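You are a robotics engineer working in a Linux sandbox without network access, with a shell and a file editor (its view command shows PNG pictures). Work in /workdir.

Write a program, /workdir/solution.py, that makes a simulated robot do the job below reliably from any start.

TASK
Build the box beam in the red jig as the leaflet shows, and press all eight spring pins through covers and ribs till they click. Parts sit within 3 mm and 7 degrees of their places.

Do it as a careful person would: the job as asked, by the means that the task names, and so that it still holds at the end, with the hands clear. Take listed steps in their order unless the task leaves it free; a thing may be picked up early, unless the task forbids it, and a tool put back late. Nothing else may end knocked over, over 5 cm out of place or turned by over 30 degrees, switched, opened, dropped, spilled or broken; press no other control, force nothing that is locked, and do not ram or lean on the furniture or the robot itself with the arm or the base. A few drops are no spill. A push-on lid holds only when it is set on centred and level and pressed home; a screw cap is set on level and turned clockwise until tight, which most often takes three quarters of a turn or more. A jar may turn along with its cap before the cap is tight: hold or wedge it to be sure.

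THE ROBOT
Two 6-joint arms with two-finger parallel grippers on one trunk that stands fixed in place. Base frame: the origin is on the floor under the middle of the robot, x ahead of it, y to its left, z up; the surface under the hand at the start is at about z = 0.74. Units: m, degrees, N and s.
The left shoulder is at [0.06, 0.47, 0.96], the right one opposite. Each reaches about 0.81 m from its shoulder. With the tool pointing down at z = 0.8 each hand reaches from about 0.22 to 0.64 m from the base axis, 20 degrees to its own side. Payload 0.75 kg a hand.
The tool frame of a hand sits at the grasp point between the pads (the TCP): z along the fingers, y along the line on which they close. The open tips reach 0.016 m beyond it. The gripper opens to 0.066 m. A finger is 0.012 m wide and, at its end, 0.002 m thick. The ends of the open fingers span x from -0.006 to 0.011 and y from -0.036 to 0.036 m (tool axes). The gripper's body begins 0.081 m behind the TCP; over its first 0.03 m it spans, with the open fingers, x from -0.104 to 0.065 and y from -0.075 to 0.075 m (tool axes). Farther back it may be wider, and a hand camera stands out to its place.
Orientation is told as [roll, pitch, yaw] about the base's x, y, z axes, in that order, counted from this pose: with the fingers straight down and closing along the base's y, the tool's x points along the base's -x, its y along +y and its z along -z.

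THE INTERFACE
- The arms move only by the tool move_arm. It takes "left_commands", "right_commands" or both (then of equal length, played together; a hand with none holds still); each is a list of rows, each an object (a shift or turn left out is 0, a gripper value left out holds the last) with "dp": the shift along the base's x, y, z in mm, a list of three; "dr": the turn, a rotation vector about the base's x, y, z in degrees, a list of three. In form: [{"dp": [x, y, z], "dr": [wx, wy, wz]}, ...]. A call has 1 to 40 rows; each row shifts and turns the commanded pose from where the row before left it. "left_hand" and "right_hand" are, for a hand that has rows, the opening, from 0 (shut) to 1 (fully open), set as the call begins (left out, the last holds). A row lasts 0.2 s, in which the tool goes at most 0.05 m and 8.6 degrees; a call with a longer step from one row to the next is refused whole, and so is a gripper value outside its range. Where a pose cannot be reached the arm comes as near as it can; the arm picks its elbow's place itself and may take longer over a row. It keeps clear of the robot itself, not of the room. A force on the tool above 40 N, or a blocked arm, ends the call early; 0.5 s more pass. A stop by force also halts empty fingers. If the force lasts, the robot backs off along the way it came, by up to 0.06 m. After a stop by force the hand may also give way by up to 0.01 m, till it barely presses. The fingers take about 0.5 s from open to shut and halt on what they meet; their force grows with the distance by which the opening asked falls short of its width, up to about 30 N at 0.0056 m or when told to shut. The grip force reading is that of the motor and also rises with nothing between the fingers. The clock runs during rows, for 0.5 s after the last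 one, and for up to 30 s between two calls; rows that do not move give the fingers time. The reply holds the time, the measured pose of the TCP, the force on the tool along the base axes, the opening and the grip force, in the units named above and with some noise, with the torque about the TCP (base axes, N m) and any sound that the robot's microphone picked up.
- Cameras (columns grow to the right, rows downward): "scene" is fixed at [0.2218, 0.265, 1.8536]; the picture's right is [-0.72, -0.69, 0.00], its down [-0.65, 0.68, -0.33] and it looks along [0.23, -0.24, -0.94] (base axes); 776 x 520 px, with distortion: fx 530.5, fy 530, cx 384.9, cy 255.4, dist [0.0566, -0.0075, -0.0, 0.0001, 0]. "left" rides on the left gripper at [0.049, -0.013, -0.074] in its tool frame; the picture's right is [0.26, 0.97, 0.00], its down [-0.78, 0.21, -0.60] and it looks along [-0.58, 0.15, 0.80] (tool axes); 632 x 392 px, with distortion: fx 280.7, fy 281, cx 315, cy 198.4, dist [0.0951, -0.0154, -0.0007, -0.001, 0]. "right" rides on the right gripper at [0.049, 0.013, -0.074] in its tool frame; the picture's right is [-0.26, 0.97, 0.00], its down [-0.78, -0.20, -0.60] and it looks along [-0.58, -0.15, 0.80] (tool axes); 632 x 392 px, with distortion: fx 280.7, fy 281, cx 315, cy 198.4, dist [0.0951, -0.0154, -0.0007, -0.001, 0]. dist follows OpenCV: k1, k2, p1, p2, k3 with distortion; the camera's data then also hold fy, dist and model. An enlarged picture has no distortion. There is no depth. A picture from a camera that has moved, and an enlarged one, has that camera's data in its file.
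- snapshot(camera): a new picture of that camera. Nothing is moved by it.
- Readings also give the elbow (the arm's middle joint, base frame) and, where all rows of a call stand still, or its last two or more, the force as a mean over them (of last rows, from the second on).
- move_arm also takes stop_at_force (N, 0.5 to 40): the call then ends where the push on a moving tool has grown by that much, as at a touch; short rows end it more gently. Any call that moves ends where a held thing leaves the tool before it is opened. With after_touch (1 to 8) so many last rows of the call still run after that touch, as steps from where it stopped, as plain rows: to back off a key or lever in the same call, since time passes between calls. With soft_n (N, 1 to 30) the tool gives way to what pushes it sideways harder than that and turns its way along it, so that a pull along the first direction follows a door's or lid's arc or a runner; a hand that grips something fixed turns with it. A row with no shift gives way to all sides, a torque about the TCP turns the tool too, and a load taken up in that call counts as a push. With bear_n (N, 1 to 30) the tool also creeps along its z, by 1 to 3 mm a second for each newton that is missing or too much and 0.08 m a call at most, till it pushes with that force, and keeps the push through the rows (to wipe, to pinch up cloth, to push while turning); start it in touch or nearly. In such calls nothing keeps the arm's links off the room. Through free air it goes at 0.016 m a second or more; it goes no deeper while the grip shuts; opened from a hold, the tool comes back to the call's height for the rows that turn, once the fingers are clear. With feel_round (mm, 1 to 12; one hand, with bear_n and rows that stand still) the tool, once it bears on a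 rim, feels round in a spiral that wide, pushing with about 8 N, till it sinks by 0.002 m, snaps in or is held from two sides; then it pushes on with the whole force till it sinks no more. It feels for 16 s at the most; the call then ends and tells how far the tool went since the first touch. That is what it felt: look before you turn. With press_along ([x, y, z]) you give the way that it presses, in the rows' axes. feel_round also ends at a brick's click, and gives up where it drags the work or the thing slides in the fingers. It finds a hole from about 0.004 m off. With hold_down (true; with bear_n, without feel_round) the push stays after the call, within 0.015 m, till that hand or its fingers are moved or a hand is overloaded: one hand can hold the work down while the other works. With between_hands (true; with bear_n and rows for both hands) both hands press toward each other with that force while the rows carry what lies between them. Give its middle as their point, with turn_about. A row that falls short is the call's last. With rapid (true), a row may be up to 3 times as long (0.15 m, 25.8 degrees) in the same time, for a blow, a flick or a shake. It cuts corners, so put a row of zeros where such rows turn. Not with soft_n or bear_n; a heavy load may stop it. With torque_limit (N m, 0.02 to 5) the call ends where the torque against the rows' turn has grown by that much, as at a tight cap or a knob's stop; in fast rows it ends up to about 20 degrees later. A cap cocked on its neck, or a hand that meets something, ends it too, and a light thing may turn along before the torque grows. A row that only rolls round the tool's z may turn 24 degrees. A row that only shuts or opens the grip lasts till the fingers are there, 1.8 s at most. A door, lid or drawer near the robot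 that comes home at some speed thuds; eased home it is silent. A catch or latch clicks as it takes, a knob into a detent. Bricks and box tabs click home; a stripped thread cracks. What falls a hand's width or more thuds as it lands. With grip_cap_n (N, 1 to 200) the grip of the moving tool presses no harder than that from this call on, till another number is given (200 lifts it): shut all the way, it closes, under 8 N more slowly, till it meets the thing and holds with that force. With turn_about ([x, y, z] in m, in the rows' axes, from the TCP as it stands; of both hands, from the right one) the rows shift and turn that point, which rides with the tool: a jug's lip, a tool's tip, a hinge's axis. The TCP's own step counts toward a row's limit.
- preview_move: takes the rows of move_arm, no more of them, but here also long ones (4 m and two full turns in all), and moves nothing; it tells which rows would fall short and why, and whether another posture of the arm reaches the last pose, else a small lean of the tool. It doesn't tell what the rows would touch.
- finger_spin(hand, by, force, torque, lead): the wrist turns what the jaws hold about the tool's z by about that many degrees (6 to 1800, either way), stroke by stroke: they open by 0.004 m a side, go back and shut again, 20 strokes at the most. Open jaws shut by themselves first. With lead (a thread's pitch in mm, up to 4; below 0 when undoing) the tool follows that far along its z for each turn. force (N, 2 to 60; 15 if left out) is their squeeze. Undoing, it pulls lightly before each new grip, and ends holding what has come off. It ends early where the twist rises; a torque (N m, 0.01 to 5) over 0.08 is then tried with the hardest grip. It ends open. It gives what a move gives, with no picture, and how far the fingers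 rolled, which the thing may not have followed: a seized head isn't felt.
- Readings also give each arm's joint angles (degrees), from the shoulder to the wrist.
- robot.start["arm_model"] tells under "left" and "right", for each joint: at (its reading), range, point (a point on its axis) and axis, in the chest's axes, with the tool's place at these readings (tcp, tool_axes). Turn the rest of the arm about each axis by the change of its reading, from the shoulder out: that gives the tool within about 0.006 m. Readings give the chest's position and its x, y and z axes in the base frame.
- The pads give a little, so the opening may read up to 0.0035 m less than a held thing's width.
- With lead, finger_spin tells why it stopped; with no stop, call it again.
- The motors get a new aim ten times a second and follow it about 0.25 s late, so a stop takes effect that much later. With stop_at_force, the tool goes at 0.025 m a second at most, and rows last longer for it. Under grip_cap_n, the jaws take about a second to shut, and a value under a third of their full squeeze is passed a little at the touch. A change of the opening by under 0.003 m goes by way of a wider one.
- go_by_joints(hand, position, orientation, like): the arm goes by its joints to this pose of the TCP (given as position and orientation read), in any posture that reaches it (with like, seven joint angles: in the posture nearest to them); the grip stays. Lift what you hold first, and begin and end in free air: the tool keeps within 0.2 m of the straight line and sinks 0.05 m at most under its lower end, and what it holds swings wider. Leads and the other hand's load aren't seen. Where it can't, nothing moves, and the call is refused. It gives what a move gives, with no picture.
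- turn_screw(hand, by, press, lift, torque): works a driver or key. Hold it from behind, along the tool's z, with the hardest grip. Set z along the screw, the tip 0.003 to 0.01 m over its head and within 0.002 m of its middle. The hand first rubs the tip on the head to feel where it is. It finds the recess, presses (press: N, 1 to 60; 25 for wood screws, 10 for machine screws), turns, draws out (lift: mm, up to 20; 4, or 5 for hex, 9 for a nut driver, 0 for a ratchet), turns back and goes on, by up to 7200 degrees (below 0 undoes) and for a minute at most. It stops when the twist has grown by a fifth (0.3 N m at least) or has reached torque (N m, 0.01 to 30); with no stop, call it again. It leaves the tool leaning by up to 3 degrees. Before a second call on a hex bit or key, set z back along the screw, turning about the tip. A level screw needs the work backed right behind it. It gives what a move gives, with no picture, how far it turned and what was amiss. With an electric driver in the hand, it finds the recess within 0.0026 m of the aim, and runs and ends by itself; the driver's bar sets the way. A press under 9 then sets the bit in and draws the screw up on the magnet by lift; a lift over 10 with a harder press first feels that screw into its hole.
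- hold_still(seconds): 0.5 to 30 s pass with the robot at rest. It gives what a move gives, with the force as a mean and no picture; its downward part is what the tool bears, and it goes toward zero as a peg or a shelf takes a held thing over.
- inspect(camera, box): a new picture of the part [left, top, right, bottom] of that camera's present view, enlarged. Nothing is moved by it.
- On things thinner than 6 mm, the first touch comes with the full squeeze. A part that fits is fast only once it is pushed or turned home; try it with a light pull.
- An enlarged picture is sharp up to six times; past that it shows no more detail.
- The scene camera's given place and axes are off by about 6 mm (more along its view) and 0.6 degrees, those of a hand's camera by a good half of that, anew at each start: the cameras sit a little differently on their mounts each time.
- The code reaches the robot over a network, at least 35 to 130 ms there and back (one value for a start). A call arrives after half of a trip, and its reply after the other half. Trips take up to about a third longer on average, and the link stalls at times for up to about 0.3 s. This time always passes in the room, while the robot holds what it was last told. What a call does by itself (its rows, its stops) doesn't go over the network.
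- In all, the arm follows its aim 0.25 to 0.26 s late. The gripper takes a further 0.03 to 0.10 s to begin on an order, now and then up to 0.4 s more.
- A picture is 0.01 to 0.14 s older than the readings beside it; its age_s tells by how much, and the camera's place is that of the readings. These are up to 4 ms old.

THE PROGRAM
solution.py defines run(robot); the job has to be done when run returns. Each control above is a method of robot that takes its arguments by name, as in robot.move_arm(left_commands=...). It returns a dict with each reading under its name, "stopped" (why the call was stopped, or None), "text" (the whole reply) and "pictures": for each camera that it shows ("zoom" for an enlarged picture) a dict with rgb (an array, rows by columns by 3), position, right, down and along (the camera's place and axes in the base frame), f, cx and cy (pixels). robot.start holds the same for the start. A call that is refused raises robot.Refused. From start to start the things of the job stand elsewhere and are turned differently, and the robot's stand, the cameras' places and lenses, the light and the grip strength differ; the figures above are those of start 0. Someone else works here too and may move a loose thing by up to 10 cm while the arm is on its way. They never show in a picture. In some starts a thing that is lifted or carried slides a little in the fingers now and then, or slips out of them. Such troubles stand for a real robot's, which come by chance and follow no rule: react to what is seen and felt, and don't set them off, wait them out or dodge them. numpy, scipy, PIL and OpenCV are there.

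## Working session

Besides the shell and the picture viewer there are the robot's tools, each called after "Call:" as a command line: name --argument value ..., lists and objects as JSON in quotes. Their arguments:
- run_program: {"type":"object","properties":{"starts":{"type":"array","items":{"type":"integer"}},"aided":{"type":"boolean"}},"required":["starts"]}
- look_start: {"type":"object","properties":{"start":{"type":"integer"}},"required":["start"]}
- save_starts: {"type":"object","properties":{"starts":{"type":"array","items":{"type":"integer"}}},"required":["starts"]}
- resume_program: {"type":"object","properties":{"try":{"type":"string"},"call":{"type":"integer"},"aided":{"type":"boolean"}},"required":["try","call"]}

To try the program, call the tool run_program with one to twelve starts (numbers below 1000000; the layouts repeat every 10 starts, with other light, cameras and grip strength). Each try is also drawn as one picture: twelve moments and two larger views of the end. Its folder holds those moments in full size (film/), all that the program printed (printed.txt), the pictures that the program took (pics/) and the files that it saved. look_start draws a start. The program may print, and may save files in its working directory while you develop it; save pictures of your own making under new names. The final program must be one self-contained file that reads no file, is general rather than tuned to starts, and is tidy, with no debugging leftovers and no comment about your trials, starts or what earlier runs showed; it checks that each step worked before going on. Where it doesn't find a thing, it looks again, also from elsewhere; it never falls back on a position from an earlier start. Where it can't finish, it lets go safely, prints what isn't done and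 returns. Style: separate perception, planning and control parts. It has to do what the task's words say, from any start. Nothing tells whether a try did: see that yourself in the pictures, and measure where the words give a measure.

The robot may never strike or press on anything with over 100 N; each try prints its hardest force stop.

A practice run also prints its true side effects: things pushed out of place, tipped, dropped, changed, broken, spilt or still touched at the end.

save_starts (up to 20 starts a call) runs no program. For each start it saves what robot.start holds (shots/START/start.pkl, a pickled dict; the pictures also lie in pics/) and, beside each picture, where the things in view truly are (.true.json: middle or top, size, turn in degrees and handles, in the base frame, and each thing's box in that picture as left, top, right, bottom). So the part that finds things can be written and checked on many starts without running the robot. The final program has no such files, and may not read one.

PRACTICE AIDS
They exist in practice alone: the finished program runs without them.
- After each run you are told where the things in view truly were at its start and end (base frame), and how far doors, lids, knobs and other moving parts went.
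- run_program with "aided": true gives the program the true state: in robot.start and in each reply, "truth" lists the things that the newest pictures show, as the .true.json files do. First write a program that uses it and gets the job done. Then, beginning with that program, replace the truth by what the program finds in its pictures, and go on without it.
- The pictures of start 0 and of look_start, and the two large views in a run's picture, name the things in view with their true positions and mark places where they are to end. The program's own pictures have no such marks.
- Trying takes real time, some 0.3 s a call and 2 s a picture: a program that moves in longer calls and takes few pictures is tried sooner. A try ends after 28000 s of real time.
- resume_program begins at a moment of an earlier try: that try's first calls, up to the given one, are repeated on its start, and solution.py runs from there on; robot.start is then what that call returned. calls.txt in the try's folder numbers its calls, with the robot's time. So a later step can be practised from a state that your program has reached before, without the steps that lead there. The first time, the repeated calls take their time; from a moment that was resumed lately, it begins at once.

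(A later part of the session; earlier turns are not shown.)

```bash
cd /workdir; ls; ls src dev; wc -l src/* dev/*.py; cat src/a_geometry.py
```

```text
dev
pics
runs
shots
solution.py
src
start0
dev:
base0.py
base1.py
mont.py
params.json
pmodels.py
vis.py

src:
a_geometry.py
c_fitting.py
d_kinematics.py
f_arm.py
  177 src/a_geometry.py
  234 src/c_fitting.py
   80 src/d_kinematics.py
  131 src/f_arm.py
   36 dev/base0.py
   43 dev/base1.py
   11 dev/mont.py
   88 dev/pmodels.py
   49 dev/vis.py
  849 total
"""Builds the box beam in the red jig: channel, ribs, baffles, covers and spring pins.

Lengths are millimetres and angles degrees unless a name says otherwise. A pose is a 4 x 4 matrix.
The file has four parts: geometry, perception, planning and control; the job itself comes last.
"""
import itertools

import cv2
import numpy as np
from scipy.spatial import ConvexHull
from scipy.spatial.transform import Rotation

cv2.setNumThreads(1)

# ======================================================================================
# GEOMETRY: poses and the shapes of the things
# ======================================================================================

X, Y, Z = np.eye(3)
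TABLE = 740.0
POINTING_DOWN = np.diag([-1.0, 1.0, -1.0])


def unit(v):
    return np.asarray(v, float) / max(np.linalg.norm(v), 1e-12)


def turn(vector):
    """Rotation matrix of a rotation vector in degrees."""
    return cv2.Rodrigues(np.radians(np.asarray(vector, float)))[0]


def turn_of(rotation):
    return Rotation.from_matrix(rotation[:3, :3]).as_rotvec(degrees=True)


def pose(place=(0, 0, 0), rotation=None):
    out = np.eye(4)
    out[:3, 3] = place
    if rotation is not None:
        out[:3, :3] = rotation
    return out


def level_pose(place, yaw):
    return pose(place, turn(yaw * Z))


def inverse(a):
    return pose(-a[:3, :3].T @ a[:3, 3], a[:3, :3].T)


def carry(a, points):
    return np.asarray(points, float) @ a[:3, :3].T + a[:3, 3]


def shifted(a, by):
    return pose(a[:3, 3] + by, a[:3, :3])


def nudged(a, step):
    """Pose a, shifted by step[:3] and turned about its own origin by step[3:], both in outer axes."""
    return pose(a[:3, 3] + step[:3], turn(step[3:]) @ a[:3, :3])


def gap(a, b):
    """The step that nudges pose a onto pose b."""
    return np.r_[b[:3, 3] - a[:3, 3], turn_of(b[:3, :3] @ a[:3, :3].T)]


def yaw_of(a):
    return np.degrees(np.arctan2(a[1, 0], a[0, 0]))


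def angle_between(u, v):
    return np.degrees(np.arccos(np.clip(unit(u) @ unit(v), -1, 1)))


class Shape:
    """A rigid thing: the edges that a camera can see, and convex solids that hide and collide."""

    def __init__(self):
        self.edges = np.zeros((0, 2, 3))
        self.solids = []
        self._planes = None

    @staticmethod
    def _lift(outline, axis, at):
        return np.insert(np.asarray(outline, float), axis, at, axis=1)

    def line(self, points, closed=False):
        points = np.asarray(points, float)
        pairs = np.stack([points, np.roll(points, -1, 0)], 1)
        self.edges = np.concatenate([self.edges, pairs if closed else pairs[:-1]])

    def solid(self, outline, axis, low, high):
        self.solids.append(np.vstack([self._lift(outline, axis, low), self._lift(outline, axis, high)]))

    def prism(self, outline, axis, low, high, convex=True):
        """The outline, drawn in the two other axes, pulled along the given axis."""
        near, far = self._lift(outline, axis, low), self._lift(outline, axis, high)
        self.line(near, True)
        self.line(far, True)
        self.edges = np.concatenate([self.edges, np.stack([near, far], 1)])
        if convex:
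            self.solid(outline, axis, low, high)

    def ring(self, middle, radius, axis, at):
        angles = np.arange(16) * np.pi / 8
        self.line(self._lift(np.asarray(middle) + radius * np.c_[np.cos(angles), np.sin(angles)], axis, at), True)

    def planes(self):
        """For each solid the planes of its faces, padded to one length: (solids, faces, 4)."""
        if self._planes is None:
            faces = [np.unique(ConvexHull(s).equations.round(5), axis=0) for s in self.solids]
            most = max(len(f) for f in faces)
            self._planes = np.array([np.vstack([f, f[:1].repeat(most - len(f), 0)]) for f in faces], np.float32)
        return self._planes

    def corners(self):
        return np.vstack(self.solids)

    def edges_from(self, eye):
        return self.edges

    def hides(self, points, eye, margin):
        """Which points lie behind the solids, grown by margin, as seen from eye (all in own axes)."""
        planes = self.planes()
        at_point = planes[..., :3] @ points.T.astype(np.float32) + (planes[..., 3:] - np.float32(margin))
        at_eye = planes[..., :3] @ eye.astype(np.float32)[:, None] + (planes[..., 3:] - np.float32(margin))
        slope = at_point - at_eye
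        crossing = at_point / np.where(np.abs(slope) < 1e-6, np.float32(-1e-6), slope)
        enter = np.where(slope >= 1e-6, crossing, 0).max(1)
        leave = np.where(slope < 1e-6, crossing, 1).min(1)
        return (np.maximum(enter, 0) < np.minimum(leave, 1)).any(0)


class TurnedShape(Shape):
    """A thing turned about its z axis from a profile of (height, radius); its outline moves with the eye."""

    def __init__(self, profile, rims):
        super().__init__()
        self.profile = np.array(profile, float)
        angles = np.arange(12) * np.pi / 6
        circle = np.c_[np.cos(angles), np.sin(angles)]
        for low, high in zip(self.profile, self.profile[1:]):
            if high[0] > low[0]:
                self.solids.append(np.vstack([self._lift(circle * r, 2, z) for z, r in (low, high)]))
        for height, radius in self.profile[list(rims)]:
            self.ring((0, 0), radius, 2, height)

    def edges_from(self, eye):
        reach, bearing = np.hypot(eye[0], eye[1]), np.arctan2(eye[1], eye[0])
        sides = []
        for (z0, r0), (z1, r1) in zip(self.profile, self.profile[1:]):
            if z1 > z0:
                cosine = (r0 + (r1 - r0) / (z1 - z0) * (eye[2] - z0)) / max(reach, 1e-6)
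                for sign in (1, -1):
                    a = bearing + sign * np.arccos(np.clip(cosine, -1, 1))
                    sides.append([[r0 * np.cos(a), r0 * np.sin(a), z0], [r1 * np.cos(a), r1 * np.sin(a), z1]])
        return np.concatenate([self.edges, sides])


def rectangle(u0, u1, v0, v1):
    return [(u0, v0), (u1, v0), (u1, v1), (u0, v1)]


def mirrored(half):
    """A whole outline from its half with positive first coordinates."""
    return list(half) + [(-u, v) for u, v in reversed(half)]


def box_shape(low, high):
    shape = Shape()
    shape.prism(rectangle(low[0], high[0], low[1], high[1]), 2, low[2], high[2])
    return shape
```

```bash
cd /workdir; cat src/c_fitting.py src/d_kinematics.py
```

```text
# ======================================================================================
# PERCEPTION: pictures, and shapes fitted to their edges
# ======================================================================================


class View:
    """A picture without distortion, with its camera's pose (x right, y down, z along the view)."""

    DIRECTIONS = 8

    def __init__(self, picture, camera=None):
        self.f, self.middle = picture["f"], np.array([picture["cx"], picture["cy"]])
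        self.rgb = picture["rgb"]
        if "dist" in picture:
            lens = np.array([[self.f, 0, picture["cx"]], [0, picture["fy"], picture["cy"]], [0, 0, 1]])
            plain = np.array([[self.f, 0, picture["cx"]], [0, self.f, picture["cy"]], [0, 0, 1]])
            maps = cv2.initUndistortRectifyMap(lens, np.array(picture["dist"]), None, plain,
                                               self.rgb.shape[1::-1], cv2.CV_32FC1)
            self.rgb = cv2.remap(self.rgb, *maps, cv2.INTER_LINEAR, borderMode=cv2.BORDER_REPLICATE)
        self.size = np.array(self.rgb.shape[1::-1])
        self.camera = told_camera(picture) if camera is None else camera
        self.screens = []
        self._slopes, self._maps = None, {}

    def project(self, points):
        local = carry(inverse(self.camera), points)
        return self.middle + self.f * local[..., :2] / np.maximum(local[..., 2:], 1.0)

    def shows(self, pixels, border=3):
        return ((pixels > border) & (pixels < self.size - 1 - border)).all(-1)

    def on_level(self, pixels, height):
        """Where the rays of these pixels meet a level plane."""
        flat = (np.asarray(pixels, float) - self.middle) / self.f
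        rays = np.concatenate([flat, np.ones_like(flat[..., :1])], -1) @ self.camera[:3, :3].T
        return self.camera[:3, 3] + rays * (height - self.camera[2, 3]) / np.minimum(rays[..., 2:], -1e-3)

    def hidden(self, points, screens, margin):
        """Which points lie behind one of the screens, each a (shape, pose)."""
        out = np.zeros(len(points), bool)
        for shape, at in screens:
            back = inverse(at)
            rest = np.flatnonzero(~out)
            out[rest] = shape.hides(carry(back, points[rest]), carry(back, self.camera[:3, 3]), margin)
        return out

    def slopes(self):
        """Slopes of the colours' logarithms along columns and rows, in units of the picture's grain."""
        if self._slopes is None:
            level = cv2.GaussianBlur(np.log(self.rgb.astype(np.float32) + 30), (0, 0), 0.8)
            pair = [cv2.Sobel(level, -1, 1, 0) / 8, cv2.Sobel(level, -1, 0, 1) / 8]
            grain = np.median(np.sqrt((pair[0][::3, ::3] ** 2 + pair[1][::3, ::3] ** 2).sum(-1)))
            self._slopes = [s / max(4 * float(grain), 0.02) for s in pair]
        return self._slopes

    def edge_maps(self, shrink):
        """For each direction, how much of an edge lies near each cell of shrink x shrink pixels."""
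        if shrink not in self._maps:
            gx, gy = self.slopes()
            xx, xy, yy = (cv2.transform(a, np.ones((1, 3), np.float32)) for a in (gx * gx, gx * gy, gy * gy))
            strength = np.sqrt(xx + yy)
            strength = np.maximum(strength - 0.3, 0) / (strength + 1)
            bins = np.rint(np.arctan2(2 * xy, xx - yy) / (2 * np.pi) * self.DIRECTIONS).astype(int) % self.DIRECTIONS
            cell = np.ones((shrink, shrink), np.uint8)
            maps = [cv2.dilate(strength * (bins == k), cell)[shrink // 2::shrink, shrink // 2::shrink]
                    for k in range(self.DIRECTIONS)]
            maps = [np.maximum(maps[k], 0.6 * np.maximum(maps[k - 1], maps[(k + 1) % self.DIRECTIONS]))
                    for k in range(self.DIRECTIONS)]
            self._maps[shrink] = np.array([cv2.GaussianBlur(np.pad(m, 1), (0, 0), 0.7) for m in maps])
        return self._maps[shrink]


def told_camera(picture):
    axes = np.column_stack([picture["right"], picture["down"], picture["along"]])
    return pose(1000 * np.asarray(picture["position"]), Rotation.from_matrix(axes).as_matrix())


class Trace:
    """Points on those edges of a shape that one view sees when the shape has about the given pose."""

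    def __init__(self, view, shape, at, screens=(), count=350):
        self.view = view
        edges = shape.edges_from(carry(inverse(at), view.camera[:3, 3]))
        ends = carry(at, edges)
        depth = np.maximum(((ends - view.camera[:3, 3]) @ view.camera[:3, 2]).mean(1), 30)
        pixels = view.project(ends)
        length = np.minimum(np.linalg.norm(pixels[:, 1] - pixels[:, 0], axis=1),
                            np.linalg.norm(edges[:, 1] - edges[:, 0], axis=1) * view.f / depth * 1.5)
        spacing = np.clip(length.sum() / (4 * count), 3.0, 9.0)
        many = np.where(length > 0.8, np.ceil(length / spacing), 0).astype(int)
        edge = np.repeat(np.arange(len(edges)), many)
        part = (np.arange(len(edge)) - np.repeat(np.cumsum(many) - many, many) + 0.5) / many[edge]
        along = edges[edge, 1] - edges[edge, 0]
        points = edges[edge, 0] + part[:, None] * along
        world = carry(at, points)
        keep = np.flatnonzero(view.shows(view.project(world)) & ((world - view.camera[:3, 3]) @ view.camera[:3, 2] > 20))
        keep = keep[~view.hidden(world[keep], view.screens, 1.0)]
        keep = keep[~view.hidden(world[keep], [(shape, at)], -0.12)]
        keep = keep[~view.hidden(world[keep], screens, -0.12)]
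        self.edge, self.part, self.points = edge[keep], part[keep], points[keep]
        self.along = along[keep] / np.linalg.norm(along[keep], axis=1, keepdims=True)
        self.weight = (length / np.maximum(many, 1) / spacing)[self.edge]

    def linearise(self, at):
        """Pixels, edge normals, and the pixels' change with a nudge of the pose."""
        camera = self.view.camera
        arm = self.points @ at[:3, :3].T
        local = (arm + at[:3, 3] - camera[:3, 3]) @ camera[:3, :3]
        flat = local[:, :2] / local[:, 2:]
        by_shift = (camera[:3, :2].T[None] - flat[:, :, None] * camera[:3, 2]) * (self.view.f / local[:, 2, None, None])
        by_turn = np.cross(arm[:, None], by_shift) * (np.pi / 180)
        tangent = np.einsum("nij,nj->ni", by_shift, self.along @ at[:3, :3].T)
        normal = tangent[:, ::-1] * [1, -1] / np.maximum(np.linalg.norm(tangent, axis=1, keepdims=True), 1e-9)
        return self.view.middle + self.view.f * flat, normal, np.concatenate([by_shift, by_turn], 2)

    def match(self, pixels, normal, reach):
        """For each point the offset along its normal to the likeliest edge within reach, and its strength."""
        half = int(np.ceil(2 * reach)) + 1
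        offsets = np.arange(-half, half + 1, dtype=np.float32)
        probes = (pixels[:, None] + offsets[:, None] * normal[:, None]).astype(np.float32)
        gx, gy = (cv2.remap(s, probes, None, cv2.INTER_LINEAR) for s in self.view.slopes())
        nx, ny = (normal[:, k, None, None].astype(np.float32) for k in (0, 1))
        across = np.sqrt(((gx * nx + gy * ny) ** 2).sum(-1))
        clean = np.maximum(across - 1.5 * np.sqrt(((gy * nx - gx * ny) ** 2).sum(-1)), 0)[:, 1:-1]
        before, here, after = across[:, :-2], across[:, 1:-1], across[:, 2:]
        strength = np.where((here >= before) & (here > after), clean / (clean + 1), 0)
        best = (strength * np.exp(-0.5 * (offsets[1:-1] / reach) ** 2)).argmax(1)
        pick = (np.arange(len(best)), best)
        bend = np.minimum(before[pick] - 2 * here[pick] + after[pick], -1e-6)
        return offsets[1:-1][best] + np.clip(0.5 * (before[pick] - after[pick]) / bend, -0.5, 0.5), strength[pick]


class Fit:
    """A fitted pose, its covariance, and the share of its edges (0 to 1) that the pictures bear out."""

    def __init__(self, at, spread, support, points):
        self.at, self.spread, self.support, self.points = at, spread, support, points


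def doubt(shift, turns, axes=None):
    """Covariance of a nudge from standard deviations along and about the given axes."""
    axes = np.eye(3) if axes is None else axes[:3, :3]
    both = np.kron(np.eye(2), axes)
    return both @ np.diag(np.r_[np.broadcast_to(shift, 3), np.broadcast_to(turns, 3)] ** 2.0) @ both.T


def refine(traces, at, guess, spread, reaches):
    """Pulls the traced edges onto the pictures' edges, within ever smaller reaches (pixels)."""
    prior = np.linalg.inv(spread)
    for reach in reaches:
        normal_matrix, pull = prior.copy(), prior @ gap(at, guess)
        found = total = 0.0
        for trace in traces:
            pixels, normal, change = trace.linearise(at)
            offset, strength = trace.match(pixels, normal, reach)
            rows = np.einsum("ni,nij->nj", normal, change)
            weight = trace.weight * strength / (1 + (offset / (0.7 * reach)) ** 2) * (0.25 / max(1.0, reach / 1.5))
            normal_matrix += (rows.T * weight) @ rows
            pull += rows.T @ (weight * offset)
            found += (trace.weight * strength * np.exp(-0.5 * (offset / 1.2) ** 2)).sum()
            total += trace.weight.sum()
        at = nudged(at, np.linalg.solve(normal_matrix, pull))
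    return Fit(at, np.linalg.inv(normal_matrix), found / max(total, 1.0), total)


def likely_nudges(traces, at, spread, many):
    """Searches the doubt round a pose from coarse to fine; gives the best distinct nudges."""
    random = np.random.default_rng(1)
    root = np.linalg.cholesky(spread)
    probes = []
    for trace in traces:
        pixels, normal, change = trace.linearise(at)
        some = random.permutation(len(pixels))[:220]
        bins = np.rint(np.arctan2(normal[some, 1], normal[some, 0]) / np.pi * View.DIRECTIONS).astype(int)
        probes.append((trace.view, pixels[some].astype(np.float32), bins % View.DIRECTIONS,
                       (change[some] @ root).astype(np.float32), trace.weight[some] * len(pixels) / len(some)))
    moves = np.concatenate([p[3].reshape(-1, 6) for p in probes])
    gains, modes = np.linalg.eigh(2 * moves.T.astype(float) @ moves / len(moves))
    gains = np.sqrt(np.maximum(gains, 1e-9))

    def scores(draws, shrink):
        total = np.zeros(len(draws))
        for view, pixels, bins, change, weight in probes:
            maps = view.edge_maps(shrink)
            cells = (pixels[:, :, None] + change @ draws.T.astype(np.float32)) / shrink + 1
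            column = np.clip(cells[:, 0], 0, maps.shape[2] - 1).astype(np.int32)
            row = np.clip(cells[:, 1], 0, maps.shape[1] - 1).astype(np.int32)
            total += weight @ maps.ravel()[(bins[:, None] * maps.shape[1] + row) * maps.shape[2] + column]
        return total / sum(p[4].sum() for p in probes) * (1 - 0.006 * (draws ** 2).sum(1))

    def distinct(draws, score, apart, most):
        places, chosen = draws @ modes * gains, []
        score = score.copy()
        while len(chosen) < most and score.max() > -1e8:
            chosen.append(score.argmax())
            score[np.linalg.norm(places - places[chosen[-1]], axis=1) < apart] = -1e9
        return draws[chosen]

    shrink = next((s for s in (2, 4, 8) if np.prod(np.maximum(3 * gains / s, 1)) < 12000), 16)
    draws = np.vstack([np.zeros(6), 1.2 * random.standard_normal((4000, 6))])
    for _ in range(2):
        best = distinct(draws, scores(draws, shrink), 1.5 * shrink, 24)
        jitter = random.standard_normal((len(best), 50, 6)) * np.minimum(0.6 * shrink / gains, 0.6)
        draws = np.vstack([best, (best[:, None] + jitter @ modes.T).reshape(-1, 6)])
    while shrink > 2:
        shrink //= 2
        best = distinct(draws, scores(draws, shrink), 2.0 * shrink, 16)
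        jitter = random.standard_normal((len(best), 70, 6)) * np.minimum(0.7 * shrink / gains, 0.5)
        draws = np.vstack([best, (best[:, None] + jitter @ modes.T).reshape(-1, 6)])
    return distinct(draws, scores(draws, shrink), 3.0, many) @ root.T


def fit_shape(views, shape, guess, spread, screens=(), tries=6):
    """The pose near the guess in which the shape's edges agree best with the views."""

    def traces_at(at):
        return [t for t in (Trace(view, shape, at, screens) for view in views) if len(t.points) >= 12]

    def merit(fit):
        away = gap(guess, fit.at)
        return fit.support * (1 - 0.004 * away @ np.linalg.solve(spread, away))

    traces = traces_at(guess)
    if not traces:
        return Fit(guess, spread, 0.0, 0)
    fits = [refine(traces, nudged(guess, step), guess, spread, (3, 2, 1.5, 1.2))
            for step in likely_nudges(traces, guess, spread, tries)]
    finals = []
    for fit in sorted(fits, key=merit, reverse=True)[:2]:
        traces = traces_at(fit.at)
        if traces:
            finals.append(refine(traces, fit.at, guess, spread, (2.5, 2, 1.5, 1.2, 1.0)))
    return max(finals, key=merit) if finals else Fit(guess, spread, 0.0, 0)

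# ======================================================================================
# PLANNING: the arms' kinematics
# ======================================================================================

USED_JOINTS = [0, 1, 3, 4, 5, 6]


def about_y(degrees):
    c, s = np.cos(np.radians(degrees)), np.sin(np.radians(degrees))
    return np.array([[c, 0, s], [0, 1, 0], [-s, 0, c]])


def about_z(degrees):
    c, s = np.cos(np.radians(degrees)), np.sin(np.radians(degrees))
    return np.array([[c, -s, 0], [s, c, 0], [0, 0, 1]])


class Linkage:
    """An arm as its readings describe it: waist, shoulder, elbow and a wrist of three joints."""

    def __init__(self, model, chest):
        points = 1000 * (np.array(model["point"]) + chest)
        self.shoulder, self.sense = points[1], model["axis"][0][2]
        upper = points[3] - points[1]
        self.upper, self.fore = np.linalg.norm(upper), np.linalg.norm(points[5] - points[3])
        self.hand = np.linalg.norm(1000 * (np.array(model["tcp"]) + chest) - points[5])
        self.crook = np.degrees(np.arctan2(upper @ np.cross(model["axis"][1], Z), upper[2])) - model["at"][1]
        self.limits = np.array(model["range"])[USED_JOINTS]

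    def chain(self, q):
        """The tool's pose, and a point on each joint's axis with that axis."""
        waist = about_z(self.sense * q[0])
        elbow = self.shoulder + self.upper * waist @ about_y(q[1] + self.crook)[:, 2]
        forearm = waist @ about_y(q[1] + q[2]) @ about_z(self.sense * q[3])
        wrist = elbow + self.fore * forearm[:, 2]
        tool = forearm @ about_y(q[4]) @ about_z(self.sense * q[5])
        points = np.array([self.shoulder, self.shoulder, elbow, wrist, wrist, wrist])
        axes = np.array([self.sense * Z, waist[:, 1], waist[:, 1],
                         self.sense * forearm[:, 2], forearm[:, 1], self.sense * tool[:, 2]])
        return pose(wrist + self.hand * tool[:, 2], tool), points, axes

    def tool(self, q):
        return self.chain(q)[0]

    def jacobian(self, q):
        """The tool's nudge for one degree of each joint."""
        tool, points, axes = self.chain(q)
        return np.vstack([np.cross(axes, tool[:3, 3] - points).T * (np.pi / 180), axes.T])

    def solve(self, tool, near=None):
        """Joint angles for a tool pose, with the elbow up and the wrist bent down; None if out of reach."""
        reach = tool[:3, 3] - self.hand * tool[:3, 2] - self.shoulder
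        span = np.linalg.norm(reach)
        cosine = (span ** 2 - self.upper ** 2 - self.fore ** 2) / (2 * self.upper * self.fore)
        if abs(cosine) >= 1:
            return None
        bend, bearing = np.arccos(cosine), np.degrees(np.arctan2(reach[1], reach[0]))
        lean = np.degrees(np.arctan2(np.hypot(reach[0], reach[1]), reach[2])
                          - np.arctan2(self.fore * np.sin(bend), self.upper + self.fore * cosine))
        rest = (about_z(bearing) @ about_y(lean + np.degrees(bend))).T @ tool[:3, :3]
        wrist = np.degrees([self.sense * np.arctan2(rest[1, 2], rest[0, 2]), np.arccos(np.clip(rest[2, 2], -1, 1)),
                            self.sense * np.arctan2(rest[2, 1], -rest[2, 0])])
        q = np.r_[self.sense * bearing, lean - self.crook, np.degrees(bend) + self.crook, wrist]
        if near is not None:
            q[5] += 360 * np.round((near[5] - q[5]) / 360)
        return q

    def blend(self, q, tool):
        """Joint angles from their coarse readings and the finer reading of the tool's pose."""
        weights = 1 / np.array([0.1, 0.1, 0.1, 0.05, 0.05, 0.05])
        rows = np.vstack([self.jacobian(q) * weights[:, None], np.eye(6) / 0.1])
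        return q + np.linalg.lstsq(rows, np.r_[gap(self.tool(q), tool) * weights, np.zeros(6)], rcond=None)[0]

    def loads(self, q):
        """Roughly the torque of the arm's own weight about each joint (N m)."""
        tool, points, axes = self.chain(q)
        lumps = [(8.0, points[2], 1), (5.0, points[3], 2), (7.0, (points[3] + tool[:3, 3]) / 2, 5)]
        return sum(weight * (np.cross(at - points, -Z) * axes).sum(1) * (np.arange(6) <= last)
                   for weight, at, last in lumps) / 1000
```

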